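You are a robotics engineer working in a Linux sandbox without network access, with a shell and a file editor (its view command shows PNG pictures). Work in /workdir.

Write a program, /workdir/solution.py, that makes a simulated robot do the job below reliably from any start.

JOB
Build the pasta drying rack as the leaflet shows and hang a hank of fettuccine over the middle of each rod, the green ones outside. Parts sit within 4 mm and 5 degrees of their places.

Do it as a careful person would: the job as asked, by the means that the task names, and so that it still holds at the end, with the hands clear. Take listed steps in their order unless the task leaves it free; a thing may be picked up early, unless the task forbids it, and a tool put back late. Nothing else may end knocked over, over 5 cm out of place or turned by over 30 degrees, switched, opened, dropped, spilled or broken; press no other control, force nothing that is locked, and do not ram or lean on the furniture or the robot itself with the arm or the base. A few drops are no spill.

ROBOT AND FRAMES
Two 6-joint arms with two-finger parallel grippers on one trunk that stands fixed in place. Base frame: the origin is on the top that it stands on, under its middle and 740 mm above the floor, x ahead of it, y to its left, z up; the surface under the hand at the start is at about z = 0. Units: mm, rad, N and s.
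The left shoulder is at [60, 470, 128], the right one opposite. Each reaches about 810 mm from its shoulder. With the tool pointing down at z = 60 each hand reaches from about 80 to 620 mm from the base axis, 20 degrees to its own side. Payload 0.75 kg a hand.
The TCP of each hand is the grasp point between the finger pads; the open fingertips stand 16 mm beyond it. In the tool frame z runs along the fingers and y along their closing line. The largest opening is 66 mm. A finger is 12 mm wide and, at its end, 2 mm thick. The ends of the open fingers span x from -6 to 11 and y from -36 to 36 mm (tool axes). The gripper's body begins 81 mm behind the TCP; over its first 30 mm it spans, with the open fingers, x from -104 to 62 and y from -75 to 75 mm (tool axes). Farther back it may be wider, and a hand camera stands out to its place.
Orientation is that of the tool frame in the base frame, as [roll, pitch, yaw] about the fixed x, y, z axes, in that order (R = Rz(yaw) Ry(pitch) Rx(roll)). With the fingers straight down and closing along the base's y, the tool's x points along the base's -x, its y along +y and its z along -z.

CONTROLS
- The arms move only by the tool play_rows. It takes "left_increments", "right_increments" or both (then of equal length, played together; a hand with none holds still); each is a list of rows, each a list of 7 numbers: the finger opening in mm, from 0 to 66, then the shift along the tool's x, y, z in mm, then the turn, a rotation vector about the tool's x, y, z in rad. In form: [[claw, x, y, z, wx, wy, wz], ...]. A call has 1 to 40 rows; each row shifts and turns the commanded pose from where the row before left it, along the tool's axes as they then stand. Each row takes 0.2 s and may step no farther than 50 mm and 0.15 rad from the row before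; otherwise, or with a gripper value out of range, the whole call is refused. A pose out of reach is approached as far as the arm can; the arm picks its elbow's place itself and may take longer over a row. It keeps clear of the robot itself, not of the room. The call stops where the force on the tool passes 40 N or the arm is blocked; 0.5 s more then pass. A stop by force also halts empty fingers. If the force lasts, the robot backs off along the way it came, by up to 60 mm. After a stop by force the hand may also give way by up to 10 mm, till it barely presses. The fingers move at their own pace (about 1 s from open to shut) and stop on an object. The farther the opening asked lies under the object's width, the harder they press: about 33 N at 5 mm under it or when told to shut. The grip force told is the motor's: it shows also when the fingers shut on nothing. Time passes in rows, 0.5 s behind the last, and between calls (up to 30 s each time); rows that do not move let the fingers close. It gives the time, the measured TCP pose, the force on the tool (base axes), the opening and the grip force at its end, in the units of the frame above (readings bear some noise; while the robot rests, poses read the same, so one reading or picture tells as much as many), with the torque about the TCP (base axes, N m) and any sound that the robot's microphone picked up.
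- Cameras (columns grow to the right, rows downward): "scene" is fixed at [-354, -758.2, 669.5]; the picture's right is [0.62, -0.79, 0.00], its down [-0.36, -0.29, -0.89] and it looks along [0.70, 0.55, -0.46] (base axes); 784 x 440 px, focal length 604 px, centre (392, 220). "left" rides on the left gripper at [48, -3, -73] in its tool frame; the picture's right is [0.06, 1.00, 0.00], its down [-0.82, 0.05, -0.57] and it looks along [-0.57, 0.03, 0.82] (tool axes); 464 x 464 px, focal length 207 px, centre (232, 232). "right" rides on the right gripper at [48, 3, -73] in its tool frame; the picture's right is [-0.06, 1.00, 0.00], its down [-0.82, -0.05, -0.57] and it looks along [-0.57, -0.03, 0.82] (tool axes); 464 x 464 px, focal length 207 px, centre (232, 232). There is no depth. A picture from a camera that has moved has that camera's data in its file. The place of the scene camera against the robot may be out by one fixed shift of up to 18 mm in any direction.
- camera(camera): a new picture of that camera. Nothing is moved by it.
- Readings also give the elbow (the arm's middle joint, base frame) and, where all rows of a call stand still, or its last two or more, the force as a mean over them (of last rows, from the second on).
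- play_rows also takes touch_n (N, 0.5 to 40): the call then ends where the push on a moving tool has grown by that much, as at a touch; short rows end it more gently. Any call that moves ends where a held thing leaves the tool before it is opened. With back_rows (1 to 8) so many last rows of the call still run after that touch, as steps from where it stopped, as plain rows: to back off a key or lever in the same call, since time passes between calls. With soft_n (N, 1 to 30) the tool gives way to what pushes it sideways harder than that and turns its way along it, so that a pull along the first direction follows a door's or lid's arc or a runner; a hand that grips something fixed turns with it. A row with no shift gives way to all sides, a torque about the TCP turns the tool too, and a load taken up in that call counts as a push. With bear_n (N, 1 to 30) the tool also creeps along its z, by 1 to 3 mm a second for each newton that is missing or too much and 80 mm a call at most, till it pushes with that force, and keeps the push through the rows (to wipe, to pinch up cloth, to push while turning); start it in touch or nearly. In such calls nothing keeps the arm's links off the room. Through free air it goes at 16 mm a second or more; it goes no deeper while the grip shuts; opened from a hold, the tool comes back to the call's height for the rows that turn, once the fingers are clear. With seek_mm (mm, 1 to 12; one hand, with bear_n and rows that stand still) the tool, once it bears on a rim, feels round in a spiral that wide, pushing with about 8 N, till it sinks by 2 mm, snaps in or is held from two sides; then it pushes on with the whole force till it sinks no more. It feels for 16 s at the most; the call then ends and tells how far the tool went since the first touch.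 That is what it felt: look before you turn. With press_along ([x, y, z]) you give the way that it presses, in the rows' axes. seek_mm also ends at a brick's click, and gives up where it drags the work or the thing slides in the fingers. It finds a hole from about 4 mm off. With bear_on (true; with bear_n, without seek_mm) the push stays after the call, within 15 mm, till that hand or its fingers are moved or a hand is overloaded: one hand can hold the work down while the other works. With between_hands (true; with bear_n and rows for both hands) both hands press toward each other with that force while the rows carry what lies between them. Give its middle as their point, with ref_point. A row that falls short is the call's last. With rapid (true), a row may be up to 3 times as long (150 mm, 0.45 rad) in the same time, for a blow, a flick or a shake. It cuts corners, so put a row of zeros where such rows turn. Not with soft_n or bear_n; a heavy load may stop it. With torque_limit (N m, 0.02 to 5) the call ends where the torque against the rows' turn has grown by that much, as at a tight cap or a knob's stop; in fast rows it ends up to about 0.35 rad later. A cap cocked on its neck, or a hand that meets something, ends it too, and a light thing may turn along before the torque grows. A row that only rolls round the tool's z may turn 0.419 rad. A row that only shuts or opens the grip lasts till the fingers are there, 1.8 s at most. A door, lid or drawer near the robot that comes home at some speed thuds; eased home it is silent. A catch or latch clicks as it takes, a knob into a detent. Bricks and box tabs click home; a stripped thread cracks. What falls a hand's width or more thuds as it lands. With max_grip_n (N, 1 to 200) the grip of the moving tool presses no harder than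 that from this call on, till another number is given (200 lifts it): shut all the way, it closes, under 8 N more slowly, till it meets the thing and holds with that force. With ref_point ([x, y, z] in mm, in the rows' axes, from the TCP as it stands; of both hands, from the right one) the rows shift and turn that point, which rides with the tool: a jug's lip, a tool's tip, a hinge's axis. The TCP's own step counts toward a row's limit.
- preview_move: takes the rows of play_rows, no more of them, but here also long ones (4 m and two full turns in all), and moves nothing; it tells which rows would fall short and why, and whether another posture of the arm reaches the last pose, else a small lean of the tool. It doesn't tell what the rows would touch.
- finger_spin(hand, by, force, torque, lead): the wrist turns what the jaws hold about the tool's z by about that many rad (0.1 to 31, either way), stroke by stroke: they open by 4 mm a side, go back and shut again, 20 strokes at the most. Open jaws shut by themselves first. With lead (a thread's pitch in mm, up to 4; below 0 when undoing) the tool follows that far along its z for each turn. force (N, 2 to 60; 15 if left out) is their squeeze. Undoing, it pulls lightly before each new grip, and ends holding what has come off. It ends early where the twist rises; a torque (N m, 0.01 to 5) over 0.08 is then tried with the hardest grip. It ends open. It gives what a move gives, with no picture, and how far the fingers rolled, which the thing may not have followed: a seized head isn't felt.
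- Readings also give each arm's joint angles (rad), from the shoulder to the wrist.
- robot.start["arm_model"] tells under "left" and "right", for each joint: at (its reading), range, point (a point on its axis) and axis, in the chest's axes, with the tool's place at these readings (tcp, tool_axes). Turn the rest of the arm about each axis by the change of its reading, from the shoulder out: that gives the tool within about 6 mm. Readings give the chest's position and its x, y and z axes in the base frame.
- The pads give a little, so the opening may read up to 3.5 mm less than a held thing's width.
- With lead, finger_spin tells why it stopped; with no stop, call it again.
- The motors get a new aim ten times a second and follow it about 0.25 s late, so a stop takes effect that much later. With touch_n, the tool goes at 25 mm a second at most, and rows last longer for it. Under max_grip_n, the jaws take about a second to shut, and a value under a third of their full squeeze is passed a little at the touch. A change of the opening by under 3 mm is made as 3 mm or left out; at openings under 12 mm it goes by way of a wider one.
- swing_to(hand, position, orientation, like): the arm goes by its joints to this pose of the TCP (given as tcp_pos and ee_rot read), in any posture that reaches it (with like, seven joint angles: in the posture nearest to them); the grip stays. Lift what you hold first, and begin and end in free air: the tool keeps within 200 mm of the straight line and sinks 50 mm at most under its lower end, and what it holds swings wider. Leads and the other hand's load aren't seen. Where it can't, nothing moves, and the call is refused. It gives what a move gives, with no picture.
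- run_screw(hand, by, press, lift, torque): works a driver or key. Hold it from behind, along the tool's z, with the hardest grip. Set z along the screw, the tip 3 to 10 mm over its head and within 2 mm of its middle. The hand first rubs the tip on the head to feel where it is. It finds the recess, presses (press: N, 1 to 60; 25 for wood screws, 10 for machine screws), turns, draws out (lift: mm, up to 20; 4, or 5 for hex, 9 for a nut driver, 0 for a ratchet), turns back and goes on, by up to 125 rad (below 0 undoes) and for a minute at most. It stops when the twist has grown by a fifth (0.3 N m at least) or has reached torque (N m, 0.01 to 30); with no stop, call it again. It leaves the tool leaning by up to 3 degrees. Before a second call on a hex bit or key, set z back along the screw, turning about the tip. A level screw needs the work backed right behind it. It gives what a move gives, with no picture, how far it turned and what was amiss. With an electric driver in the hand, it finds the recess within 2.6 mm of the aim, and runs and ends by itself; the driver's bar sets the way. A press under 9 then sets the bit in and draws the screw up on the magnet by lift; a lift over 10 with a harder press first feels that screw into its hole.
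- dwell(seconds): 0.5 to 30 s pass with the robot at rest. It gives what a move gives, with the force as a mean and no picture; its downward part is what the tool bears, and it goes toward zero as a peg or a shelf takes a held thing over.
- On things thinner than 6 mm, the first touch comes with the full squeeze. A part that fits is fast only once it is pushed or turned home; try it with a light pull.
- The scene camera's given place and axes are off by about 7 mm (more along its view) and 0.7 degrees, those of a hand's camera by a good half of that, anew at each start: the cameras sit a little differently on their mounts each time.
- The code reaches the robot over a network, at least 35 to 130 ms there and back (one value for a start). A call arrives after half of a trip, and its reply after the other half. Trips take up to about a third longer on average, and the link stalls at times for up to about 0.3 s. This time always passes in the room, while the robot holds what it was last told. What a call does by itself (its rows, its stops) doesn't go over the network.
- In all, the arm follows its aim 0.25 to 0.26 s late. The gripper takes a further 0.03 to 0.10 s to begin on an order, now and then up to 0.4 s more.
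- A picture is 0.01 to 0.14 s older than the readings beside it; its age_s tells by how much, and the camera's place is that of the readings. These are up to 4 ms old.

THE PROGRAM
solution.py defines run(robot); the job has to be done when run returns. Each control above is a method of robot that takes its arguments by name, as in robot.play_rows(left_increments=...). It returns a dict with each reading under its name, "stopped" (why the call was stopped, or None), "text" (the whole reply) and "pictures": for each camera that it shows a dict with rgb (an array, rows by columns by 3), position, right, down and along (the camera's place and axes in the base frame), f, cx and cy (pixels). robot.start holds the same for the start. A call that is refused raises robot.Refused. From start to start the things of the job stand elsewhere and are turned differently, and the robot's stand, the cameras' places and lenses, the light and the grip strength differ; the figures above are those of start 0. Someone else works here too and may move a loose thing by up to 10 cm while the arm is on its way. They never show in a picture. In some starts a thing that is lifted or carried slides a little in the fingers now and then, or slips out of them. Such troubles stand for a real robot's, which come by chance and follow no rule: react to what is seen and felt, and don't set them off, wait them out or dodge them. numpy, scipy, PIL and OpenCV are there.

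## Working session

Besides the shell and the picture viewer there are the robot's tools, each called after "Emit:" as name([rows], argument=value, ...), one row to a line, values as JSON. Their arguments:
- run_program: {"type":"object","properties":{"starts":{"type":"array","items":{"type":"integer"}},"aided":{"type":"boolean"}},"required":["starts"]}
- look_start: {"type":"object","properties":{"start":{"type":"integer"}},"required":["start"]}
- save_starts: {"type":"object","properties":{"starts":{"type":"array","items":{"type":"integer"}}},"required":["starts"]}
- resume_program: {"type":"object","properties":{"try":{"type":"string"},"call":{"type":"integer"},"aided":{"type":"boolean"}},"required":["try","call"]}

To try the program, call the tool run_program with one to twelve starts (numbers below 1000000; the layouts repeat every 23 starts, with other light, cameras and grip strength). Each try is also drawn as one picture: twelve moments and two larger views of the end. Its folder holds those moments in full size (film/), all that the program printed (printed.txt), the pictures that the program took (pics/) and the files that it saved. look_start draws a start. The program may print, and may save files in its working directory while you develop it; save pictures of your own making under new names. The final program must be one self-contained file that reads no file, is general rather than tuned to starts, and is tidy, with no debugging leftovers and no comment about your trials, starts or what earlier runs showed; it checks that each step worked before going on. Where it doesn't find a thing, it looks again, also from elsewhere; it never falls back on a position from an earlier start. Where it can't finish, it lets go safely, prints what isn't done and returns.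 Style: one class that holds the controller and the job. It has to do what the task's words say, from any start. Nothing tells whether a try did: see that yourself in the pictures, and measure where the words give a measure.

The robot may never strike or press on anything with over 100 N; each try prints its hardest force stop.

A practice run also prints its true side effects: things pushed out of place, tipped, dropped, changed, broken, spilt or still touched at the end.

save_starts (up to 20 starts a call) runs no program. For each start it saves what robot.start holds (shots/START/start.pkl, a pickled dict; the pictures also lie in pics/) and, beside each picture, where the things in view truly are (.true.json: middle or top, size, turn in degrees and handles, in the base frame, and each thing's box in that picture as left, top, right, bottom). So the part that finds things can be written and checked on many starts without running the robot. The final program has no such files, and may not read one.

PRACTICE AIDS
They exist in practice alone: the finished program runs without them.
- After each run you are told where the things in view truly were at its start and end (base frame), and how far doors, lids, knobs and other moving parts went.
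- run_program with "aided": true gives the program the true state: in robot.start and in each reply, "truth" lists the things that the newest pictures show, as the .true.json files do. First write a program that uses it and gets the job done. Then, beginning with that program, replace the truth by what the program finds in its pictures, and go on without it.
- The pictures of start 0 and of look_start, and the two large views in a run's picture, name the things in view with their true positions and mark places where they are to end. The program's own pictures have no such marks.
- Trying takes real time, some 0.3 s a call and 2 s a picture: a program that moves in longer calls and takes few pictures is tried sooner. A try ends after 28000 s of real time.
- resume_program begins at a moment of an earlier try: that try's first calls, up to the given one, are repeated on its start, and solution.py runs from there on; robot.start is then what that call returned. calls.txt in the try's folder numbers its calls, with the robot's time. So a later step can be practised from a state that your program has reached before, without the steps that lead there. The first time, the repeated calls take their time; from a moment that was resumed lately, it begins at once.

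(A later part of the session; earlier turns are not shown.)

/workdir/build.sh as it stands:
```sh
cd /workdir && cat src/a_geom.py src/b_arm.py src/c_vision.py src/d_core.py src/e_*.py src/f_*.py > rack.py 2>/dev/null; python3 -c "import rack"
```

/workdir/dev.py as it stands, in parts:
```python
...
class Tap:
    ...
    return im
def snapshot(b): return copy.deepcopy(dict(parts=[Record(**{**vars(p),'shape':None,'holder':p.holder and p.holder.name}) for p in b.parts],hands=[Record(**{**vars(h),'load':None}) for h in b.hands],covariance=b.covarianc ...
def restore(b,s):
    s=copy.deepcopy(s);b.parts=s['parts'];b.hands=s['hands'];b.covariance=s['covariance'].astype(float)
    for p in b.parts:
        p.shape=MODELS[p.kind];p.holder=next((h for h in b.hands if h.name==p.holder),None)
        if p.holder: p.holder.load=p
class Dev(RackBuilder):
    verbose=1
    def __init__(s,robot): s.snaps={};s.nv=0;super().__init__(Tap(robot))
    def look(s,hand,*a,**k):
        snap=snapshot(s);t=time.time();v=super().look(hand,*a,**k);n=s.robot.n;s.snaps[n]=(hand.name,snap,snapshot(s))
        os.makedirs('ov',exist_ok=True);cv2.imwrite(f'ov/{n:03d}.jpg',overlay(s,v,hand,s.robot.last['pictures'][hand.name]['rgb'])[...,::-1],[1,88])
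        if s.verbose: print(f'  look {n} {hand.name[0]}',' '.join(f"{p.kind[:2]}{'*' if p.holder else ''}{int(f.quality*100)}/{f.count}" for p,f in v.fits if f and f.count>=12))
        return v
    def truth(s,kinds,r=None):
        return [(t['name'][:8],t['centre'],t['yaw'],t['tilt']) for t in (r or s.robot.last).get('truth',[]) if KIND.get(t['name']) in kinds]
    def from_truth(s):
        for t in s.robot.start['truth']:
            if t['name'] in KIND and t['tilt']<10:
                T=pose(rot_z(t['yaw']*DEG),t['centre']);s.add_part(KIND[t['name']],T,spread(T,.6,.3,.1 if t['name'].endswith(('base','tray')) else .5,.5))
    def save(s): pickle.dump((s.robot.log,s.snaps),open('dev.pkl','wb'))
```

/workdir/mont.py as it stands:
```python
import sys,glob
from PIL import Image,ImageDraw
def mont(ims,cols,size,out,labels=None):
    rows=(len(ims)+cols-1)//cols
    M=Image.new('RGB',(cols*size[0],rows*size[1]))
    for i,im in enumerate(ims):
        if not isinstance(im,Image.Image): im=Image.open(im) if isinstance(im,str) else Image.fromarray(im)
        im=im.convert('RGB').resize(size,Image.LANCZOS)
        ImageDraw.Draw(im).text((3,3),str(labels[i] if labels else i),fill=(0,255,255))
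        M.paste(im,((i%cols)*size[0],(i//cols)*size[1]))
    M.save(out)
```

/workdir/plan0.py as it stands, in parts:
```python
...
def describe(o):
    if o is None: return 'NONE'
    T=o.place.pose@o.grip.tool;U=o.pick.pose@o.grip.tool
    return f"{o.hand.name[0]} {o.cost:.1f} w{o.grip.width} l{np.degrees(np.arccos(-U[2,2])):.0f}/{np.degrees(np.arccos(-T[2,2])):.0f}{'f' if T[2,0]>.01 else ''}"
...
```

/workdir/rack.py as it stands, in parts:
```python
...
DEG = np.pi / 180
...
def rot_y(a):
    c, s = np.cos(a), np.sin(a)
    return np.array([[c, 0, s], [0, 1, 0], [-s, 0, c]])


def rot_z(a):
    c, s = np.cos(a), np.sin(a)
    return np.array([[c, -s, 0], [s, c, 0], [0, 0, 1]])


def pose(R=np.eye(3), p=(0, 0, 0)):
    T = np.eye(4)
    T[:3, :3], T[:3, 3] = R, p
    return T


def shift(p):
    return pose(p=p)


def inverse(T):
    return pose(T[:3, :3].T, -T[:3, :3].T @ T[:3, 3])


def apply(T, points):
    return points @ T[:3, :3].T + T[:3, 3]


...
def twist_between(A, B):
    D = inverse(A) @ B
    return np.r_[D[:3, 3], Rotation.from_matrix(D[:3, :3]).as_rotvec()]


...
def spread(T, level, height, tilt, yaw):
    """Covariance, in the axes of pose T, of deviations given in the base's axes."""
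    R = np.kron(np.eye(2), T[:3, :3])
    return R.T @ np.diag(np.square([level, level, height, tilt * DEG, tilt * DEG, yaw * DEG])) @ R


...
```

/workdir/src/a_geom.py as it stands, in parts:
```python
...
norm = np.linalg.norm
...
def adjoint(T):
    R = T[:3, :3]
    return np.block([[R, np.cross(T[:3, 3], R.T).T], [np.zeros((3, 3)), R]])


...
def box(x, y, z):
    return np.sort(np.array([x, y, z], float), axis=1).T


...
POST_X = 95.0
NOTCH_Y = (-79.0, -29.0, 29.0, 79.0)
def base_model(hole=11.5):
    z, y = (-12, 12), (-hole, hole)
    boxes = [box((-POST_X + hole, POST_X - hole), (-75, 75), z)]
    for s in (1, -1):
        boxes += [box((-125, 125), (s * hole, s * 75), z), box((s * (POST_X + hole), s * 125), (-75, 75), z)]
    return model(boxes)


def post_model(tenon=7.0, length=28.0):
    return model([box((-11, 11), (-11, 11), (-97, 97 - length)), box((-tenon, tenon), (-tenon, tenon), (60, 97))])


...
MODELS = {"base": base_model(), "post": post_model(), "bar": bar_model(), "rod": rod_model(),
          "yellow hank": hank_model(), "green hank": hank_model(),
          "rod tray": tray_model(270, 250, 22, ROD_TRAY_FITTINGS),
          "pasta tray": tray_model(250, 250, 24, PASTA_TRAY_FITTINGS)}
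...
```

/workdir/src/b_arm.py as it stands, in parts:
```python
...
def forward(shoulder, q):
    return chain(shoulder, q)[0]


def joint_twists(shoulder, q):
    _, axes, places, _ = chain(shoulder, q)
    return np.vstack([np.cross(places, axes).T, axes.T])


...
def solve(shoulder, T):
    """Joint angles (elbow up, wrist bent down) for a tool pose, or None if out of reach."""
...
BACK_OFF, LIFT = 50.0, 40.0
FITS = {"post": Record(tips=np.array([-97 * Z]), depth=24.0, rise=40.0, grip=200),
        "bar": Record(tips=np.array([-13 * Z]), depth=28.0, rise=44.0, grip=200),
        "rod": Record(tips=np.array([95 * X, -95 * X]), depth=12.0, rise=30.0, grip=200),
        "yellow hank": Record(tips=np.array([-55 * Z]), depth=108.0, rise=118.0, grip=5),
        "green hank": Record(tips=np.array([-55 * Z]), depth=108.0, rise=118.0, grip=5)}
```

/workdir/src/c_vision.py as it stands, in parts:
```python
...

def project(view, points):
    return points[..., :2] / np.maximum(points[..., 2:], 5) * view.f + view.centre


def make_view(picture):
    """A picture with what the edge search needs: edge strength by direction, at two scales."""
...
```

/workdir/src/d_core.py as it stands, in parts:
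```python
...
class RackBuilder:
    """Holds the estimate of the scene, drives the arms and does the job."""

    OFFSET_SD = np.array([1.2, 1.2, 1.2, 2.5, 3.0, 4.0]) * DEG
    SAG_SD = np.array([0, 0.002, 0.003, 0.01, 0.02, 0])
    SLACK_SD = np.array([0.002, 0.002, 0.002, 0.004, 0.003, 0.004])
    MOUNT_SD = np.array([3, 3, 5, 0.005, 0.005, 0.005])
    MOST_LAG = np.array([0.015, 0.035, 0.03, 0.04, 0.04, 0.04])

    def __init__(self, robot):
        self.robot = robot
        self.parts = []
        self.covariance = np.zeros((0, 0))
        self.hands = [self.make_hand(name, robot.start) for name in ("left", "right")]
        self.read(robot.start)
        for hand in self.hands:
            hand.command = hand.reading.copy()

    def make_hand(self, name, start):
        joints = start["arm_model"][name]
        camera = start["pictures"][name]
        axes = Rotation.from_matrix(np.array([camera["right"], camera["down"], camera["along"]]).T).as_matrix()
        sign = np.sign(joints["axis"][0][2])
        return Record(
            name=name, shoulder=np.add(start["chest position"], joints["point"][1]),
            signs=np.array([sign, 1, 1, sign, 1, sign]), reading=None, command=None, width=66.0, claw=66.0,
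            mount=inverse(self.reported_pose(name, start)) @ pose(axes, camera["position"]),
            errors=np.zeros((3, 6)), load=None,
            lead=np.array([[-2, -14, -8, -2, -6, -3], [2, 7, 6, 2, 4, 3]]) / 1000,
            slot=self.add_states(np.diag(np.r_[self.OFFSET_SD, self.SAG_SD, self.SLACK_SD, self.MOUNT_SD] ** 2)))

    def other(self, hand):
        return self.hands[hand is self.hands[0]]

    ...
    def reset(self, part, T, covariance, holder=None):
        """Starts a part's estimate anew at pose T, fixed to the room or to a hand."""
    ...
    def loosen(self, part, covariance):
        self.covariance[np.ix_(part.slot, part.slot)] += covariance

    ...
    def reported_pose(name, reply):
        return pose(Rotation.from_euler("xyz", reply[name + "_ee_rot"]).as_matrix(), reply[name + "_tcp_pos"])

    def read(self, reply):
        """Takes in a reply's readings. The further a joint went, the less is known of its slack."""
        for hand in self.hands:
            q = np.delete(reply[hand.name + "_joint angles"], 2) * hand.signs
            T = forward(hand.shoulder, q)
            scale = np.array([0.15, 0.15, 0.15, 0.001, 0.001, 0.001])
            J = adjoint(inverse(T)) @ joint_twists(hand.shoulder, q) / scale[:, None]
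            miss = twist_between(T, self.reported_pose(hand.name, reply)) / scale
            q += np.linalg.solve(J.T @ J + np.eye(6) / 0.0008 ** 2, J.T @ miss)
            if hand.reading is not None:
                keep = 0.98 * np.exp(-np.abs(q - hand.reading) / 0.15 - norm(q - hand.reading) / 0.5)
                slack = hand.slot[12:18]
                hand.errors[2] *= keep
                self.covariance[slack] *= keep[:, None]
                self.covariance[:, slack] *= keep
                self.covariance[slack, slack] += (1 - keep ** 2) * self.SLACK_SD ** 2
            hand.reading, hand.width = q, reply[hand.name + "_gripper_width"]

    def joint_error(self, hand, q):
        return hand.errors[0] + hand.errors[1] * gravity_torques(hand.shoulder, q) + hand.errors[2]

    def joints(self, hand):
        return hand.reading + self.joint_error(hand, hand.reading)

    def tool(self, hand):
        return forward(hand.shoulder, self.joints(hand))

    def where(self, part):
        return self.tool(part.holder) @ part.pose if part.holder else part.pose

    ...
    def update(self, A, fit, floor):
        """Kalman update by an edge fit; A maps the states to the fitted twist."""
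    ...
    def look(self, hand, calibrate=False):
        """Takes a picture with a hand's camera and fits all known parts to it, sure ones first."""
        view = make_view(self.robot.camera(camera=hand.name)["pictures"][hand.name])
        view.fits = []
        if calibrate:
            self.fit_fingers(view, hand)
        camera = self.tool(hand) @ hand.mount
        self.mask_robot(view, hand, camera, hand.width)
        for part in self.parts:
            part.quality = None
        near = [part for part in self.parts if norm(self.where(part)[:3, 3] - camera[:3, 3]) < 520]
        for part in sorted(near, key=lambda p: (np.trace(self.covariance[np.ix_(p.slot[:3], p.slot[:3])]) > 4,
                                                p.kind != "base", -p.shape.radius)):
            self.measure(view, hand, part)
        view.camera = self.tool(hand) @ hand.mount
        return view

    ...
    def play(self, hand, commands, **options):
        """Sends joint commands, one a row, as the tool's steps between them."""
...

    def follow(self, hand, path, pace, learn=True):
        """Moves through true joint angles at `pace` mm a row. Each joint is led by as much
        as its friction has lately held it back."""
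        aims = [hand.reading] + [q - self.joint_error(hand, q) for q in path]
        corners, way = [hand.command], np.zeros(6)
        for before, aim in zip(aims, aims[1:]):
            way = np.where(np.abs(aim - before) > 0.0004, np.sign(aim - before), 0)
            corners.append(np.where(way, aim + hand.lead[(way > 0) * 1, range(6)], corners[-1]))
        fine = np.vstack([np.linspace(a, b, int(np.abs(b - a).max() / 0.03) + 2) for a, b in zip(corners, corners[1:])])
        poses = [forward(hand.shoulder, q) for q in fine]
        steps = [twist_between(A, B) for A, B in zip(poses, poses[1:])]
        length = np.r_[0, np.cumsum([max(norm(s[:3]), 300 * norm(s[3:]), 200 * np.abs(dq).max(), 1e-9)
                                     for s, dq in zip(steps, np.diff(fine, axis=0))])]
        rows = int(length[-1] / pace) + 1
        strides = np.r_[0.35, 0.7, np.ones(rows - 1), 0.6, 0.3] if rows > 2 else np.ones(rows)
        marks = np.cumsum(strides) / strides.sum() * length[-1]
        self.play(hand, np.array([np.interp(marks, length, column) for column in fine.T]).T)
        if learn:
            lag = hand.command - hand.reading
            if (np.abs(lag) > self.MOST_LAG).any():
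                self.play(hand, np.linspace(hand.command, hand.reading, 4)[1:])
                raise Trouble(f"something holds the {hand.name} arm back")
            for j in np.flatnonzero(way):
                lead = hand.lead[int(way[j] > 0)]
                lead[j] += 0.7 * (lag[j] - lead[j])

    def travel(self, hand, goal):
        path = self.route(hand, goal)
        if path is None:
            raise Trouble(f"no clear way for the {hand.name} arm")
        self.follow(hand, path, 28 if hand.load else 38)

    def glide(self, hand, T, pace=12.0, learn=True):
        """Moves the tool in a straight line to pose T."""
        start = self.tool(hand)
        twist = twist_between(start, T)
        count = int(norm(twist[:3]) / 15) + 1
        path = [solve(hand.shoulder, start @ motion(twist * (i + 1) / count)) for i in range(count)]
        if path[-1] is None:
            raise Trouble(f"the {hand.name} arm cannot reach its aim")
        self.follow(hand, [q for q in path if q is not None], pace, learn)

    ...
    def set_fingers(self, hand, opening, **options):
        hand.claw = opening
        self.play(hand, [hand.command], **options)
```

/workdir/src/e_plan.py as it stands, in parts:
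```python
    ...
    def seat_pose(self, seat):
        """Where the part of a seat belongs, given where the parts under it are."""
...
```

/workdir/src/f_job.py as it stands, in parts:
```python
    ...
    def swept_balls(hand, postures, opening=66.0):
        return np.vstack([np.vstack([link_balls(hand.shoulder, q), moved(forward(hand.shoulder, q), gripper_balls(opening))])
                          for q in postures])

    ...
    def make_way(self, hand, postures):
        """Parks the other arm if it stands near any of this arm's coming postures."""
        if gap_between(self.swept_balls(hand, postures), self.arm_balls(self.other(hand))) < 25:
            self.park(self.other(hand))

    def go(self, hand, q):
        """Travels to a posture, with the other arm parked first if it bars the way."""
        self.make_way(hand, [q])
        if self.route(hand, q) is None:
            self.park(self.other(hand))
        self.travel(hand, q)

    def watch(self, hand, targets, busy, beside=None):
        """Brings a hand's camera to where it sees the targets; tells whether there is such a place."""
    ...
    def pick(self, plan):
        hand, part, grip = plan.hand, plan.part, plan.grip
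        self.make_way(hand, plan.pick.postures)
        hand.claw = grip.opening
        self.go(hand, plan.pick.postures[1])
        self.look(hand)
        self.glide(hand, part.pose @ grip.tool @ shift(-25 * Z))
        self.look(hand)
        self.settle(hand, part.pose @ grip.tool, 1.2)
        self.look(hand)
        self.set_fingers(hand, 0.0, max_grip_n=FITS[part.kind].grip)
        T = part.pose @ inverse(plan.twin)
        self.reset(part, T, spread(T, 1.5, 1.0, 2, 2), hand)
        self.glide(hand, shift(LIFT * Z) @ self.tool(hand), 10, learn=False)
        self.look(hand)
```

```bash
cd /workdir; cat >> dev.py <<'E'
    @classmethod
    def resume(c,robot,run,call):
        s=c.__new__(c);s.robot=Tap(robot);s.robot.n=call;s.snaps={};s.nv=0
        log,snaps=pickle.load(open(f'/workdir/runs/{run}/dev.pkl','rb'));restore(s,snaps[call][2]);s.snaps={k:v for k,v in snaps.items() if k<=call};s.robot.log=[l for l in log if l[0]<=call]
        return s
def guarded(b,job):
    import traceback
    try: job(b)
    except Exception: traceback.print_exc(file=sys.stdout)
    b.save()
def down(az,lean,p): return pose(rot_z(az*DEG)@rot_y((180-lean)*DEG),p)
def extra(r): return ' | '.join(l for l in r['text'].split('\n') if not l.startswith(('time','left_','right_','chest','left j','right j')))
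E
cat > solution.py <<'E'
import sys;sys.path.insert(0,'/workdir')
from dev import *
def run(robot): guarded(Dev.resume(robot,'009_start0',29),job)
def job(b):
    np.set_printoptions(precision=1);b.verbose=0
    H,O=b.hands;post=H.load;base=b.parts[0];tip=-97*Z
    goal=base.pose@shift((-95,0,85+24))
    def rel(): return np.r_[apply(inverse(goal)@b.where(post),tip)-tip,twist_between(goal,b.where(post))[3:]/DEG]
    def see(t):
        print(t,'kin',rel(),b.robot.last['left_ft_force'],extra(b.robot.last));b.loosen(post,spread(post.pose,.5,.5,.5,.5));b.loosen(base,spread(base.pose,.5,0,0,.2));b.look(O);b.look(H);print('   seen',rel(),b.truth(['post','base']))
    b.read(b.robot.dwell(seconds=.5));see('start')
    dn=(b.tool(H)[:3,:3].T@-Z).tolist()
    b.read(b.robot.play_rows(left_increments=[[0,*(b.tool(H)[:3,:3].T@[1.5,1.5,0]).tolist(),0,0,0]]));see('aside')
    b.read(b.robot.play_rows(left_increments=[[0,0,0,0,0,0,0]]*5,bear_n=12,seek_mm=4,press_along=dn));see('seek');print(b.robot.t)
    b.read(b.robot.dwell(seconds=1));see('dwell')
    b.read(b.robot.play_rows(left_increments=[[0,0,0,0,0,0,0]]*15,bear_n=15,soft_n=2,press_along=dn));see('bear');print(b.robot.t)
    b.read(b.robot.dwell(seconds=1));see('dwell')
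    b.read(b.robot.play_rows(left_increments=[[30,0,0,0,0,0,0]]));b.look(O);print(b.truth(['post','base']))
E
```

```text
(no output)
```

Emit:
resume_program(try="009_start0", call=29, aided=true)

```text
start 0: the program ran to its end; ended at 59 s after 20 calls; force stops 0; side effects: none; picture: runs/011_start0/film.png
truly, at the start (base frame, mm): drying rack base middle [363.0, -72.0, 12.0], turned 164.0 degrees; rack post middle [425.0, 217.0, 101.0], turned -91.0 degrees; notched arm middle [333.0, -289.0, 17.0], turned -95.0 degrees; rack post middle [424.0, 122.0, 101.0], turned -91.0 degrees; notched arm middle [327.0, -349.0, 17.0], turned -95.0 degrees; drying rod middle [238.0, 199.0, 22.0], turned -91.0 degrees; spinach fettuccine hank middle [229.0, -428.0, 59.0], turned -95.0 degrees; drying rod middle [281.0, 198.0, 22.0], turned -91.0 degrees; egg fettuccine hank middle [289.0, -434.0, 59.0], turned -95.0 degrees; drying rod middle [324.0, 198.0, 22.0], turned -91.0 degrees; egg fettuccine hank middle [408.0, -445.0, 59.0], turned -95.0 degrees; drying rod middle [367.0, 197.0, 22.0], turned -91.0 degrees; spinach fettuccine hank middle [349.0, -439.0, 59.0], turned -95.0 degrees; pasta tray middle [324.0, -377.0, 12.0], turned -95.0 degrees; rod tray middle [333.0, 198.0, 11.0], turned -91.0 degrees; leaflet middle [616.0, -462.0, 133.0], turned -89.0 degrees
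truly, at the end (base frame, mm): drying rack base middle [363.0, -73.0, 12.0], turned 164.0 degrees; rack post middle [455.0, -99.0, 101.0], turned -16.0 degrees; notched arm middle [333.0, -289.0, 17.0], turned -95.0 degrees; rack post middle [424.0, 122.0, 101.0], turned -91.0 degrees; notched arm middle [327.0, -349.0, 17.0], turned -95.0 degrees; drying rod middle [238.0, 199.0, 22.0], turned -91.0 degrees; spinach fettuccine hank middle [229.0, -428.0, 59.0], turned -95.0 degrees; drying rod middle [281.0, 198.0, 22.0], turned -91.0 degrees; egg fettuccine hank middle [289.0, -434.0, 59.0], turned -95.0 degrees; drying rod middle [324.0, 198.0, 22.0], turned -91.0 degrees; egg fettuccine hank middle [408.0, -445.0, 59.0], turned -95.0 degrees; drying rod middle [367.0, 197.0, 22.0], turned -91.0 degrees; spinach fettuccine hank middle [349.0, -439.0, 59.0], turned -95.0 degrees; pasta tray middle [324.0, -377.0, 12.0], turned -95.0 degrees; rod tray middle [333.0, 198.0, 11.0], turned -91.0 degrees; leaflet middle [616.0, -462.0, 133.0], turned -89.0 degrees
start kin [ 0.4 -0.1  2.6  0.1  0.   0.1] [-3.0, 8.1, 0.5] 
   seen [0.  0.5 2.3 0.2 0.1 0.1] [('drying r', [363.0, -72.0, 12.0], 164.0, 0), ('rack pos', [454.0, -99.0, 123.0], -17.0, 0), ('rack pos', [424.0, 122.0, 101.0], -91.0, 0)]
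aside kin [0.  0.4 2.2 0.2 0.1 0.2] [-1.5, 3.2, 1.0] 
   seen [-0.1  0.8  2.1  0.2  0.1  0.1] [('drying r', [363.0, -72.0, 12.0], 164.0, 0), ('rack pos', [454.0, -99.0, 122.0], -17.0, 0), ('rack pos', [424.0, 122.0, 101.0], -91.0, 0)]
  !! 36 play_rows stopped in row 5 (left hand): it sank and bears again, or is held from two sides; the commanded pose is now the measured one []
seek kin [ -6.7   0.9 -19.2  -0.    3.9   0.2] [-0.8, 3.0, 0.1] the left tool went since the first touch: [-1.0, 0.9, -19.5] | stopped in row 5 (left hand): it sank and bears again, or is held from two sides; the commanded pose is now the measured one
   seen [ -0.8   0.6 -20.1  -0.9  -0.2  -0.1] [('drying r', [363.0, -72.0, 12.0], 164.0, 0), ('rack pos', [455.0, -101.0, 101.0], -16.0, 1), ('rack pos', [424.0, 122.0, 101.0], -91.0, 0)]
49.1
dwell kin [ -0.7   0.5 -20.   -0.9  -0.2  -0.1] [-0.3, 2.4, -0.1] 
   seen [ -0.4   0.3 -20.3  -1.   -0.4  -0.2] [('drying r', [363.0, -72.0, 12.0], 164.0, 0), ('rack pos', [455.0, -101.0, 101.0], -16.0, 1), ('rack pos', [424.0, 122.0, 101.0], -91.0, 0)]
bear kin [ -9.3   1.  -21.3  -1.8   2.5  -0.1] [-3.4, 5.5, 14.4] 
   seen [ -9.4   1.3 -21.3  -1.8   2.5  -0.2] [('drying r', [363.0, -73.0, 12.0], 164.0, 0), ('rack pos', [460.0, -105.0, 102.0], -16.0, 5), ('rack pos', [424.0, 122.0, 101.0], -91.0, 0)]
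55.5
dwell kin [ -9.5   1.2 -21.3  -1.8   2.5  -0.2] [-3.3, 5.4, 14.4] 
   seen [ -4.6   0.1 -21.4  -2.7  -0.7  -0.2] [('drying r', [363.0, -73.0, 12.0], 164.0, 0), ('rack pos', [460.0, -105.0, 102.0], -16.0, 5), ('rack pos', [424.0, 122.0, 101.0], -91.0, 0)]
[('drying r', [363.0, -73.0, 12.0], 164.0, 0), ('rack pos', [454.0, -99.0, 101.0], -16.0, 0), ('rack pos', [424.0, 122.0, 101.0], -91.0, 0)]
```

```bash
cd /workdir; python3 - <<'E'
s=open('src/d_core.py').read()
old=s[s.index("    def follow("):s.index("    def travel(")]
new='''    def follow(self, hand, path, pace):
        """Moves through true joint angles at `pace` mm a row. The command leads each joint by
        its friction, and on short ways also by what else held the arm back at the start."""
        aims = [hand.reading] + [q - self.joint_error(hand, q) for q in path]
        rest = hand.command - hand.reading - self.LAG - self.FRICTION * hand.way
        corners = [hand.command]
        for before, aim in zip(aims, aims[1:]):
            hand.way = np.clip(hand.way + (aim - before) / self.REVERSAL, -1, 1)
            rest = rest * np.exp(-norm(aim - before) / 0.5)
            corners.append(aim + self.LAG + self.FRICTION * hand.way + rest)
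        fine = np.vstack([np.linspace(a, b, int(np.abs(b - a).max() / 0.03) + 2) for a, b in zip(corners, corners[1:])])
        poses = [forward(hand.shoulder, q) for q in fine]
        steps = [twist_between(A, B) for A, B in zip(poses, poses[1:])]
        length = np.r_[0, np.cumsum([max(norm(s[:3]), 300 * norm(s[3:]), 200 * np.abs(dq).max(), 1e-9)
                                     for s, dq in zip(steps, np.diff(fine, axis=0))])]
        rows = int(length[-1] / pace) + 1
        strides = np.r_[0.35, 0.7, np.ones(rows - 1), 0.6, 0.3] if rows > 2 else np.ones(rows)
        marks = np.cumsum(strides) / strides.sum() * length[-1]
        self.play(hand, np.array([np.interp(marks, length, column) for column in fine.T]).T)

'''
s=s.replace(old,new)
s=s.replace("pace=12.0, learn=True","pace=12.0").replace("], pace, learn)","], pace)")
s=s.replace("    MOST_LAG = np.array([0.015, 0.035, 0.03, 0.04, 0.04, 0.04])\n","""    LAG = np.array([0, -0.004, -0.003, 0, 0, 0])
    FRICTION = np.array([0.002, 0.012, 0.003, 0.002, 0.003, 0.002])
    REVERSAL = np.array([0.0005, 0.003, 0.002, 0.003, 0.003, 0.003])
""")
s=s.replace("""            errors=np.zeros((3, 6)), load=None,
            lead=np.array([[-2, -14, -8, -2, -6, -3], [2, 7, 6, 2, 4, 3]]) / 1000,
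""","""            errors=np.zeros((3, 6)), load=None, way=np.zeros(6),
""")
s=s.replace("""            mount=inverse(self.reported_pose(name, start)) @ pose(axes, camera["position"]),
""","""            mount=mount, told_mount=mount,
""")
s=s.replace("""        camera = start["pictures"][name]
        axes = Rotation.from_matrix(np.array([camera["right"], camera["down"], camera["along"]]).T).as_matrix()
""","""        mount = inverse(self.reported_pose(name, start)) @ camera_pose(start["pictures"][name])
""")
old=s[s.index("    def read("):s.index("    def joint_error(")]
new='''    def read(self, reply):
        for hand in self.hands:
            hand.width = reply[hand.name + "_gripper_width"]
            self.take_reading(hand, np.delete(reply[hand.name + "_joint angles"], 2) * hand.signs,
                              self.reported_pose(hand.name, reply))

    def take_reading(self, hand, q, reported):
        """Refines joint angles by the tool's reported pose. The further a joint went, the less
        is known of its slack."""
        T = forward(hand.shoulder, q)
        scale = np.array([0.15, 0.15, 0.15, 0.001, 0.001, 0.001])
        J = adjoint(inverse(T)) @ joint_twists(hand.shoulder, q) / scale[:, None]
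        q = q + np.linalg.solve(J.T @ J + np.eye(6) / 0.001 ** 2, J.T @ (twist_between(T, reported) / scale))
        if hand.reading is not None:
            keep = 0.99 * np.exp(-np.abs(q - hand.reading) / 0.15 - norm(q - hand.reading) / 0.5)
            slack = hand.slot[12:18]
            hand.errors[2] *= keep
            self.covariance[slack] *= keep[:, None]
            self.covariance[:, slack] *= keep
            self.covariance[slack, slack] += (1 - keep ** 2) * self.SLACK_SD ** 2
        hand.reading = q

'''
s=s.replace(old,new)
s=s.replace('''        view = make_view(self.robot.camera(camera=hand.name)["pictures"][hand.name])
''','''        picture = self.robot.camera(camera=hand.name)["pictures"][hand.name]
        self.take_reading(hand, hand.reading, camera_pose(picture) @ inverse(hand.told_mount))
        view = make_view(picture)
''')
s=s.replace("""                hand.command = hand.reading.copy()
                raise""","""                hand.command, hand.way = hand.reading.copy(), np.zeros(6)
                raise""")
s+='''
    def press(self, hand, force, **options):
        """Lets the robot bear down with that force, and tells how far the tool sank."""
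        before = self.tool(hand)
        reply = self.robot.play_rows(**{hand.name + "_increments": [[hand.claw, 0, 0, 0, 0, 0, 0]] * 5}, bear_n=force,
                                     press_along=(-before[2, :3]).tolist(), **options)
        self.read(reply)
        hand.command, hand.way = hand.reading.copy(), np.zeros(6)
        return before[2, 3] - self.tool(hand)[2, 3]
'''
open('src/d_core.py','w').write(s)
s=open('src/c_vision.py').read()
s=s.replace('''def project(''','''def camera_pose(picture):
    axes = Rotation.from_matrix(np.array([picture["right"], picture["down"], picture["along"]]).T)
    return pose(axes.as_matrix(), picture["position"])


def project(''',1)
open('src/c_vision.py','w').write(s)
s=open('src/a_geom.py').read()
s=s.replace('''    boxes = [box((-POST_X + hole, POST_X - hole), (-75, 75), z)]
''','''    boxes = [box((-POST_X + hole, POST_X - hole), (-75, 75), z), box((-125, 125), (-75, 75), (-12, -8))]
''')
s=s.replace("(-97, 97 - length))","(-95, 97 - length))")
open('src/a_geom.py','w').write(s)
s=open('src/e_plan.py').read().replace("0, 85))","0, 89))");open('src/e_plan.py','w').write(s)
s=open('src/b_arm.py').read().replace("depth=24.0, rise=40.0","depth=20.0, rise=40.0");open('src/b_arm.py','w').write(s)
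s=open('src/f_job.py').read().replace(", 10, learn=False)",", 10)")
s+='''
    # ------------------------------------------------------------ putting in place

    def aim(self, seat, part, height):
        """The tool's pose that holds the part at that height over its seat."""
        return shift(height * Z) @ self.seat_pose(seat) @ inverse(part.pose)

    def offset(self, seat, part):
        """How far the part's tips are from their places, in the base's axes."""
        tips = FITS[part.kind].tips
        return apply(self.where(part), tips) - apply(self.seat_pose(seat), tips)

    def look_both(self, hand, watched):
        self.look(hand)
        if watched:
            self.look(self.other(hand))

    def place(self, plan, seat):
        hand, part, fit = plan.hand, plan.part, FITS[seat.kind]
        self.make_way(hand, plan.place.postures)
        self.go(hand, solve(hand.shoulder, self.aim(seat, part, fit.rise)))
        self.look(hand)
        mouth = apply(self.seat_pose(seat), fit.tips) + fit.depth * Z
        watched = self.watch(self.other(hand), np.vstack([mouth + 4 * Z, mouth + 30 * Z]),
                             self.swept_balls(hand, plan.place.postures, plan.grip.opening),
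                             (self.tool(hand) @ hand.mount)[:3, 3] - mouth[0])
        if watched:
            self.look(self.other(hand))
        self.glide(hand, self.aim(seat, part, fit.depth + 8))
        self.look_both(hand, watched)
        for height in (5, 3, 2):
            self.glide(hand, self.aim(seat, part, fit.depth + height))
        self.look_both(hand, watched)
        return watched

    def let_go(self, plan, seat, watched):
        hand, part = plan.hand, plan.part
        self.set_fingers(hand, plan.grip.opening)
        T = self.seat_pose(seat)
        self.reset(part, T, spread(T, 2, 2, 1.5, 2))
        self.glide(hand, self.tool(hand) @ shift(-BACK_OFF * Z))
        self.look_both(hand, watched)
        part.seat, seat.part = seat, part
'''
open('src/f_job.py','w').write(s)
s=open('dev.py').read()
s=s.replace('''    def truth(s''','''    def follow(s,hand,path,pace):
        q0=hand.reading.copy();w0=hand.way.copy();c0=hand.command.copy();super().follow(hand,path,pace)
        T=forward(hand.shoulder,path[-1]);U=s.tool(hand);Rz=rot_z(hand.reading[0]).T
        s.robot.log[-1][3]['move']=dict(hand=hand.name,q0=q0,w0=w0,c0=c0,q1=hand.reading.copy(),w1=hand.way.copy(),c1=hand.command.copy(),aim=path[-1]-s.joint_error(hand,path[-1]),load=hand.load and hand.load.kind)
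        if s.verbose>1: print(f'  move {s.robot.n} {hand.name[0]} by',(Rz@(T[:3,3]-forward(hand.shoulder,q0+s.joint_error(hand,q0))[:3,3])).round(),'miss',(Rz@(U[:3,3]-T[:3,3])).round(1),(Rz@T[:3,:3]@twist_between(T,U)[3:]*1000).round())
    def truth(s''')
s=s.replace("s=copy.deepcopy(s);b.parts","s=copy.deepcopy(s);b.seats=s.get('seats');b.parts")
s=s.replace("def snapshot(b): return copy.deepcopy(dict(parts=[Record(**{**vars(p),'shape':None,'holder':p.holder and p.holder.name}) for p in b.parts],hands=[Record(**{**vars(h),'load':None}) for h in b.hands],covariance=b.covariance.astype(np.float32)))",
"""def snapshot(b):
    memo={id(m):k for k,m in MODELS.items()};memo[id(b.robot)]=0
    return copy.deepcopy({k:v for k,v in vars(b).items() if k not in('robot','snaps','verbose')},memo)""")
a=s.index("def restore(");z=s.index("class Dev")
s=s[:a]+'''def restore(b,s):
    vars(b).update(copy.deepcopy(s))
    for p in b.parts: p.shape=MODELS[p.kind]
'''+s[z:]
s=s.replace("s.snaps[n]=(hand.name,snap,snapshot(s))","s.snaps[n]=(hand.name,snap,snapshot(s))")
open('dev.py','w').write(s)
E
sh build.sh
cat > solution.py <<'E'
import sys;sys.path.insert(0,'/workdir')
from dev import *
from plan0 import describe
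def run(robot): guarded(Dev(robot),job)
def job(b):
    np.set_printoptions(precision=1);b.verbose=2
    b.from_truth();L,R=b.hands
    b.look(R,True);b.look(L,True)
    for h,T in ((L,down(-20,0,[290,150,250])),(R,down(20,0,[300,-250,250])),(R,down(70,10,[290,-180,200])),(L,down(-70,10,[290,200,230]))):
        b.travel(h,solve(h.shoulder,T));b.look(h,True)
    base=next(p for p in b.parts if p.kind=='base')
    ground=Record(part=base)
    S=lambda kind,at,*sup:Record(kind=kind,at=at,supports=sup,part=None)
    posts=[S('post',x,ground) for x in (-95,95)];bars=[S('bar',0,p) for p in posts];rods=[S('rod',y,*bars) for y in NOTCH_Y]
    b.seats=posts+bars+rods+[S('yellow hank',0,r) for r in rods[1:3]]+[S('green hank',0,r) for r in rods[::3]]
    for seat in b.seats[:3]:
        plan=b.plan([p for p in b.parts if p.kind==seat.kind and not p.seat],b.seat_pose(seat),FITS[seat.kind].rise);print('PLAN',describe(plan));b.current=plan,seat
        H=plan.hand;part=plan.part
        b.pick(plan);print('width',H.width,'inhand',twist_between(inverse(plan.twin@plan.grip.tool),part.pose)*[1,1,1,57,57,57])
        w=b.place(plan,seat);print('offset',b.offset(seat,part),w,b.truth([seat.kind]))
        if seat.kind=='post': print('sank',b.press(H,12,seek_mm=4),extra(b.robot.last))
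        else:
            for h in (24,18,8,-2):
                b.glide(H,b.aim(seat,part,h),4);print(h,b.offset(seat,part),b.robot.last[H.name+'_ft_force']);b.look(b.other(H));print(b.truth(['post','bar']))
        b.let_go(plan,seat,w);print('END',twist_between(b.seat_pose(seat),part.pose)*[1,1,1,57,57,57],b.truth([seat.kind]))
E
```

```text
(no output)
```

Emit:
run_program(starts=[0], aided=true)

```text
start 0: the program ran to its end; ended at 148 s after 100 calls; force stops 0; side effects: none; picture: runs/012_start0/film.png
truly, at the start (base frame, mm): drying rack base middle [363.0, -72.0, 12.0], turned 164.0 degrees; rack post middle [425.0, 217.0, 101.0], turned -91.0 degrees; notched arm middle [333.0, -289.0, 17.0], turned -95.0 degrees; rack post middle [424.0, 122.0, 101.0], turned -91.0 degrees; notched arm middle [327.0, -349.0, 17.0], turned -95.0 degrees; drying rod middle [238.0, 199.0, 22.0], turned -91.0 degrees; spinach fettuccine hank middle [229.0, -428.0, 59.0], turned -95.0 degrees; drying rod middle [281.0, 198.0, 22.0], turned -91.0 degrees; egg fettuccine hank middle [289.0, -434.0, 59.0], turned -95.0 degrees; drying rod middle [324.0, 198.0, 22.0], turned -91.0 degrees; egg fettuccine hank middle [408.0, -445.0, 59.0], turned -95.0 degrees; drying rod middle [367.0, 197.0, 22.0], turned -91.0 degrees; spinach fettuccine hank middle [349.0, -439.0, 59.0], turned -95.0 degrees; pasta tray middle [324.0, -377.0, 12.0], turned -95.0 degrees; rod tray middle [333.0, 198.0, 11.0], turned -91.0 degrees; leaflet middle [616.0, -462.0, 133.0], turned -89.0 degrees
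truly, at the end (base frame, mm): drying rack base middle [363.0, -72.0, 12.0], turned 164.0 degrees; rack post middle [455.0, -99.0, 101.0], turned -16.0 degrees; notched arm middle [333.0, -289.0, 17.0], turned -95.0 degrees; rack post middle [242.0, -134.0, 31.0], turned 74.0 degrees; notched arm middle [454.0, -99.0, 182.0], turned -16.0 degrees; drying rod middle [238.0, 199.0, 22.0], turned -91.0 degrees; spinach fettuccine hank middle [229.0, -428.0, 59.0], turned -95.0 degrees; drying rod middle [281.0, 198.0, 22.0], turned -91.0 degrees; egg fettuccine hank middle [289.0, -434.0, 59.0], turned -95.0 degrees; drying rod middle [324.0, 198.0, 22.0], turned -91.0 degrees; egg fettuccine hank middle [408.0, -445.0, 59.0], turned -95.0 degrees; drying rod middle [367.0, 197.0, 22.0], turned -91.0 degrees; spinach fettuccine hank middle [349.0, -439.0, 59.0], turned -95.0 degrees; rod tray middle [333.0, 198.0, 11.0], turned -91.0 degrees; pasta tray middle [324.0, -377.0, 12.0], turned -95.0 degrees; leaflet middle [616.0, -462.0, 133.0], turned -89.0 degrees
s [ 1.8  0.4 -3.5] [ 4.  4. -0.]
  look 82 r ba88/21 pa91/15 ba83/33 ba*50/268 po92/69
  look 83 l ba88/133 ro100/27 pa99/31 ro70/20 ro62/14 ba93/45 ba*80/80 po82/50 po48/57
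  move 84 r by [-2. -1.  0.] miss [ 0.9 -0.9  0.6] [-2.  1. -5.]
  move 85 r by [-1.  1. -3.] miss [-1.7 -0.9 -0.1] [-2. -0. -1.]
  move 86 r by [ 2.  1. -1.] miss [-1.6  0.4  0.3] [ 1. -2. -2.]
  look 87 r ba96/22 pa82/16 ba87/33 ba*52/268 po90/69
  look 88 l ba86/130 ro100/27 pa100/31 ro68/21 ro67/14 ba93/47 ba*81/75 po81/50 po44/43
offset [[-1.6 -0.5 30.2]] True [('notched ', [333.0, -289.0, 17.0], -95.0, 0), ('notched ', [453.0, -99.0, 212.0], -16.0, 1)]
  move 89 r by [ 1. -1. -6.] miss [2.  0.6 3.6] [ 1. -6.  2.]
24 [[ 0.8  2.1 27.6]] [1.8, 1.9, 3.2]
  look 90 l ba88/130 ro100/27 pa100/31 ro72/22 ro63/14 ba94/48 ba*84/79 po90/49 po36/41
[('rack pos', [455.0, -99.0, 101.0], -16.0, 0), ('notched ', [333.0, -289.0, 17.0], -95.0, 0), ('rack pos', [242.0, -134.0, 31.0], 74.0, 104), ('notched ', [455.0, -97.0, 209.0], -16.0, 1)]
  move 91 r by [-2. -0. -9.] miss [ 0.7 -0.5 -3.6] [ 0. 10.  5.]
18 [[ 0.6  0.1 14.4]] [10.4, 15.0, 3.5]
  look 92 l ba87/130 ro100/27 pa100/31 ro72/22 ro66/14 ba95/48 ba*87/78 po87/48 po36/38
[('rack pos', [455.0, -99.0, 101.0], -16.0, 0), ('notched ', [333.0, -289.0, 17.0], -95.0, 0), ('rack pos', [242.0, -134.0, 31.0], 74.0, 104), ('notched ', [455.0, -99.0, 196.0], -16.0, 1)]
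  move 93 r by [-1.  1. -6.] miss [-1.  -0.2  0.3] [-2.  0. -4.]
8 [[-0.4 -1.   8.3]] [7.7, 9.5, 1.7]
  look 94 l ba86/130 ro100/27 pa100/31 ro76/22 ro63/14 ba95/49 ba*86/80 po69/44 po39/42
[('rack pos', [454.0, -99.0, 101.0], -16.0, 0), ('notched ', [333.0, -289.0, 17.0], -95.0, 0), ('rack pos', [242.0, -134.0, 31.0], 74.0, 104), ('notched ', [454.0, -100.0, 190.0], -16.0, 1)]
  move 95 r by [  1.   0. -10.] miss [ 0.6 -0.1  1.6] [-2. -5.  1.]
-2 [[ 0.6  0.5 -0.4]] [9.5, 13.6, 3.6]
  look 96 l ba87/130 ro100/27 pa100/31 ro79/22 ro64/14 ba96/50 ba*87/82 po92/42 po50/37
[('rack pos', [455.0, -99.0, 101.0], -16.0, 0), ('notched ', [333.0, -289.0, 17.0], -95.0, 0), ('rack pos', [242.0, -134.0, 31.0], 74.0, 104), ('notched ', [454.0, -99.0, 182.0], -16.0, 1)]
  move 98 r by [-8. 24. 42.] miss [-0.9 -0.3 -3.4] [ 1.  8. -4.]
  look 99 r ba87/30 pa100/21 ba87/44 po89/48 ba67/233
  look 100 l ba92/128 ro99/27 pa99/31 ro71/20 ro67/14 ba94/49 ba87/86 po95/42 po37/39
END [-0.5 -0.2 -0.5 -0.   0.5  0.1] [('notched ', [333.0, -289.0, 17.0], -95.0, 0), ('notched ', [454.0, -99.0, 182.0], -16.0, 0)]
```

```bash
cd /workdir; grep -v "look" runs/012_start0/printed.txt | cut -c1-230 | head -60
```

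```text
  move 3 l by [-92.  64.  19.] miss [0.5 1.3 3.6] [-1. -9.  1.]
  move 5 r by [ 3. 28. -2.] miss [ 0.9 -0.5  2.9] [-0. -8. -1.]
  move 7 r by [ 46.  53. -53.] miss [2.  0.1 0.2] [-2. -1.  2.]
  move 9 l by [-35.  31. -19.] miss [ 0.2 -1.2  3.8] [ -4. -13.   2.]
PLAN l 0.5 w22 l59/60
  move 11 l by [ 128.   80. -117.] miss [0.4 0.4 2.3] [-13.  -7.   7.]
  move 13 l by [  2. -20. -11.] miss [ 0.  -3.1  1.9] [ -7.  -1. -13.]
  move 15 l by [  5. -19. -14.] miss [-0.1 -0.3  0.5] [-0. -6. -2.]
  move 18 l by [-0. -0. 39.] miss [-2.  -0.5  0.3] [-2. -7. -4.]
width 21.0 inhand [ 0.5 -0.   0.6 -0.3  0.2  0.3]
  move 21 l by [306. -96.  -0.] miss [-0.7 -1.4 -7.3] [-2. 13. -0.]
  move 23 r by [ 171.  -41. -102.] miss [2.2 0.5 0.9] [ 1. -2. -1.]
  move 25 l by [-0.  3. -4.] miss [-0.8  1.8  4.2] [ 1.  4. -5.]
  move 28 l by [ 1. -2. -7.] miss [ 0.3 -0.8  0.2] [0. 1. 2.]
  move 29 l by [-0.  1. -2.] miss [ 1.8 -0.9  2. ] [-3. -9. -2.]
  move 30 l by [-2.  1. -3.] miss [0.7 0.5 1.1] [ 2. -2. -2.]
offset [[ 0.3 -0.6 22.5]] True [('rack pos', [455.0, -99.0, 124.0], -17.0, 0), ('rack pos', [424.0, 122.0, 101.0], -91.0, 0)]
  !! 33 play_rows stopped in row 5 (left hand): it sank and bears again, or is held from two sides; the commanded pose is now the measured one []
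sank 23.811271360765303 the left tool went since the first touch: [-0.1, -0.2, -20.2] | stopped in row 5 (left hand): it sank and bears again, or is held from two sides; the commanded pose is now the measured one
  move 35 l by [-24. -37.  23.] miss [ 0.2  0.1 -3.7] [3. 6. 4.]
END [-0.6  0.3 -0.3 -0.3 -0.1  0.6] [('rack pos', [454.0, -99.0, 101.0], -16.0, 0), ('rack pos', [424.0, 122.0, 101.0], -91.0, 0)]
PLAN l 0.1 w22 l30/30
  move 38 l by [-110.  210.   72.] miss [-1.4  1.4 -1.5] [-16.   5.  -2.]
  move 40 l by [  8. -13. -21.] miss [ 1.5 -1.8  3.5] [ -4. -10.  -1.]
  move 42 l by [  6.  -9. -25.] miss [-0.2  0.2 -1.1] [-1. -5. -2.]
  move 45 l by [ 0.  0. 40.] miss [-2.7 -1.2 -2.8] [ 1.  6. -3.]
width 21.0 inhand [-0.2  2.5  1.8 -0.4  0.4 -0.1]
  move 47 l by [  73. -208.    3.] miss [-0.2 -0.7  4.6] [  7. -11.  -4.]
  move 49 r by [-101.  137.    1.] miss [1.3 2.2 4.3] [ -2. -17.   4.]
  move 51 l by [  2.  -3. -15.] miss [0.6 1.1 1.3] [-3. -4.  2.]
  move 54 l by [ 0. -1. -5.] miss [ 1.3 -1.2  0. ] [-3. -1. -4.]
  move 55 l by [-1.  1. -2.] miss [ 0.1  0.3 -3. ] [2. 5. 4.]
  move 56 l by [-0. -0.  2.] miss [-0.3 -0.1 -1. ] [4. 3. 1.]
offset [[-0.1  2.5 20.8]] True [('rack pos', [454.0, -99.0, 101.0], -16.0, 0), ('rack pos', [272.0, -42.0, 122.0], -106.0, 1)]
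sank 5.080759143829738 the left tool went since the first touch: [3.1, -1.3, -3.7]
  move 61 l by [-18.  20.  43.] miss [ -0.2   0.5 -14.1] [ 9. 28. -8.]
END [-0.  0. -0. -0. -0. -0.] [('rack pos', [455.0, -99.0, 101.0], -16.0, 0), ('rack pos', [242.0, -134.0, 31.0], 74.0, 104)]
PLAN r 1.5 w44 l31/30
  move 64 r by [-123. -173.  -16.] miss [ 1.1 -2.1  5.6] [ -1. -15. -10.]
  move 66 r by [-11.  -7. -26.] miss [2.4 0.6 1.7] [-4. -5.  2.]
  move 68 r by [-11. -10. -23.] miss [1.9 1.1 0.1] [ 2. -3.  5.]
  move 69 r by [-2. -1. -0.] miss [ 1.7  0.9 -0. ] [ 1. -4.  5.]
  move 70 r by [-2. -1.  0.] miss [-1.1 -2.9  0.3] [  3.   1. -10.]
  move 71 r by [ 1.  3. -0.] miss [-1.7 -1.7  0.1] [-5.  3. -4.]
  move 72 r by [ 2.  2. -0.] miss [-1.7 -1.1  0. ] [-4.  3.  0.]
  move 75 r by [-0. -0. 39.] miss [-0.4  3.2  0.5] [ 9. -3.  6.]
width 46.2 inhand [ 2.8  0.2  0.6 -0.3 -0.5  0.5]
  move 77 r by [273.  43. 170.] miss [-0.3  1.3  6. ] [-4. -2.  3.]
  move 79 l by [ 35. -25.  88.] miss [-42.1  46.9 -56.4] [-441.  256.   85.]
  move 81 r by [ -1.  -1. -11.] miss [ 1.8  0.4 -3.5] [ 4.  4. -0.]
  move 84 r by [-2. -1.  0.] miss [ 0.9 -0.9  0.6] [-2.  1. -5.]
  move 85 r by [-1.  1. -3.] miss [-1.7 -0.9 -0.1] [-2. -0. -1.]
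  move 86 r by [ 2.  1. -1.] miss [-1.6  0.4  0.3] [ 1. -2. -2.]
offset [[-1.6 -0.5 30.2]] True [('notched ', [333.0, -289.0, 17.0], -95.0, 0), ('notched ', [453.0, -99.0, 212.0], -16.0, 1)]
  move 89 r by [ 1. -1. -6.] miss [2.  0.6 3.6] [ 1. -6.  2.]
24 [[ 0.8  2.1 27.6]] [1.8, 1.9, 3.2]
[('rack pos', [455.0, -99.0, 101.0], -16.0, 0), ('notched ', [333.0, -289.0, 17.0], -95.0, 0), ('rack pos', [242.0, -134.0, 31.0], 74.0, 104), ('notched ', [455.0, -97.0, 209.0], -16.0, 1)]
  move 91 r by [-2. -0. -9.] miss [ 0.7 -0.5 -3.6] [ 0. 10.  5.]
18 [[ 0.6  0.1 14.4]] [10.4, 15.0, 3.5]
[('rack pos', [455.0, -99.0, 101.0], -16.0, 0), ('notched ', [333.0, -289.0, 17.0], -95.0, 0), ('rack pos', [242.0, -134.0, 31.0], 74.0, 104), ('notched ', [455.0, -99.0, 196.0], -16.0, 1)]
```

```bash
cd /workdir; grep -A14 -m1 "move 47" runs/012_start0/printed.txt | cut -c1-150; sed -n '/move 56/,/END/p' runs/012_start0/printed.txt | grep look; python3 - <<'E'
from dev import *
log,snaps=pickle.load(open('runs/012_start0/dev.pkl','rb'))
r=log[78][3];print(extra(r));print(r['move'])
print(extra(log[58][3]),log[58][3]['time'],log[55][3]['time'])
from mont import *
mont([f'runs/012_start0/ov/{n:03d}.jpg' for n in (46,57,58,87,88,76)],3,(520,520),'v/m.png',[46,57,58,87,88,76])
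E
```

```text
  move 47 l by [  73. -208.    3.] miss [-0.2 -0.7  4.6] [  7. -11.  -4.]
  look 48 l ba91/78 pa100/28 ba87/46 ba90/25 po*94/111
  move 49 r by [-101.  137.    1.] miss [1.3 2.2 4.3] [ -2. -17.   4.]
  look 50 r ba93/73 ro84/23 ro48/27 ro48/29 ro58/26 ro71/32 po*71/120
  move 51 l by [  2.  -3. -15.] miss [0.6 1.1 1.3] [-3. -4.  2.]
  look 52 l ba95/68 pa91/16 ba84/26 po*93/111
  look 53 r ba92/67 ro81/22 ro51/27 ro60/29 ro68/26 ro77/32 po*71/123
  move 54 l by [ 0. -1. -5.] miss [ 1.3 -1.2  0. ] [-3. -1. -4.]
  move 55 l by [-1.  1. -2.] miss [ 0.1  0.3 -3. ] [2. 5. 4.]
  move 56 l by [-0. -0.  2.] miss [-0.3 -0.1 -1. ] [4. 3. 1.]
  look 57 l ba100/61 pa100/14 ba82/20 po*93/111
  look 58 r ba90/61 ro86/22 ro43/27 ro51/29 ro60/26 ro78/32 po*72/123
offset [[-0.1  2.5 20.8]] True [('rack pos', [454.0, -99.0, 101.0], -16.0, 0), ('rack pos', [272.0, -42.0, 122.0], -106.0, 1)]
sank 5.080759143829738 the left tool went since the first touch: [3.1, -1.3, -3.7]
  move 61 l by [-18.  20.  43.] miss [ -0.2   0.5 -14.1] [ 9. 28. -8.]
  look 57 l ba100/61 pa100/14 ba82/20 po*93/111
  look 58 r ba90/61 ro86/22 ro43/27 ro51/29 ro60/26 ro78/32 po*72/123
  look 62 l ba100/68 po91/40 po37/117
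  look 63 r ba54/58 ro84/19 ro61/27 ro46/29 ro38/26 ro77/32 po38/118
left hand out of reach, approached as far as the arm can: row 10 (row 10: the arm would meet the robot's body; short by 14.0 mm and 0.087 rad)
{'hand': 'left', 'q0': array([-1.  ,  0.36,  1.34, -0.42,  1.04,  0.94]), 'w0': array([ 1., -1., -1.,  1.,  1., -1.]), 'c0': array([-1.01,  0.32,  1.35, -0.44,  1.04,  0.93]), 'q1': array([-1.34,  0.31,  1.42,  0.8 ,  1.03,  0.19]), 'w1': array([-1.  ,  1.  ,  1.  ,  0.97,  0.37, -1.  ]), 'c1': array([-1.53,  0.38,  1.44,  1.42,  1.04, -0.2 ]), 'aim': array([-1.52,  0.37,  1.44,  1.41,  1.04, -0.2 ]), 'load': None}
the left tool went since the first touch: [3.1, -1.3, -3.7] 97.5 78.9
```

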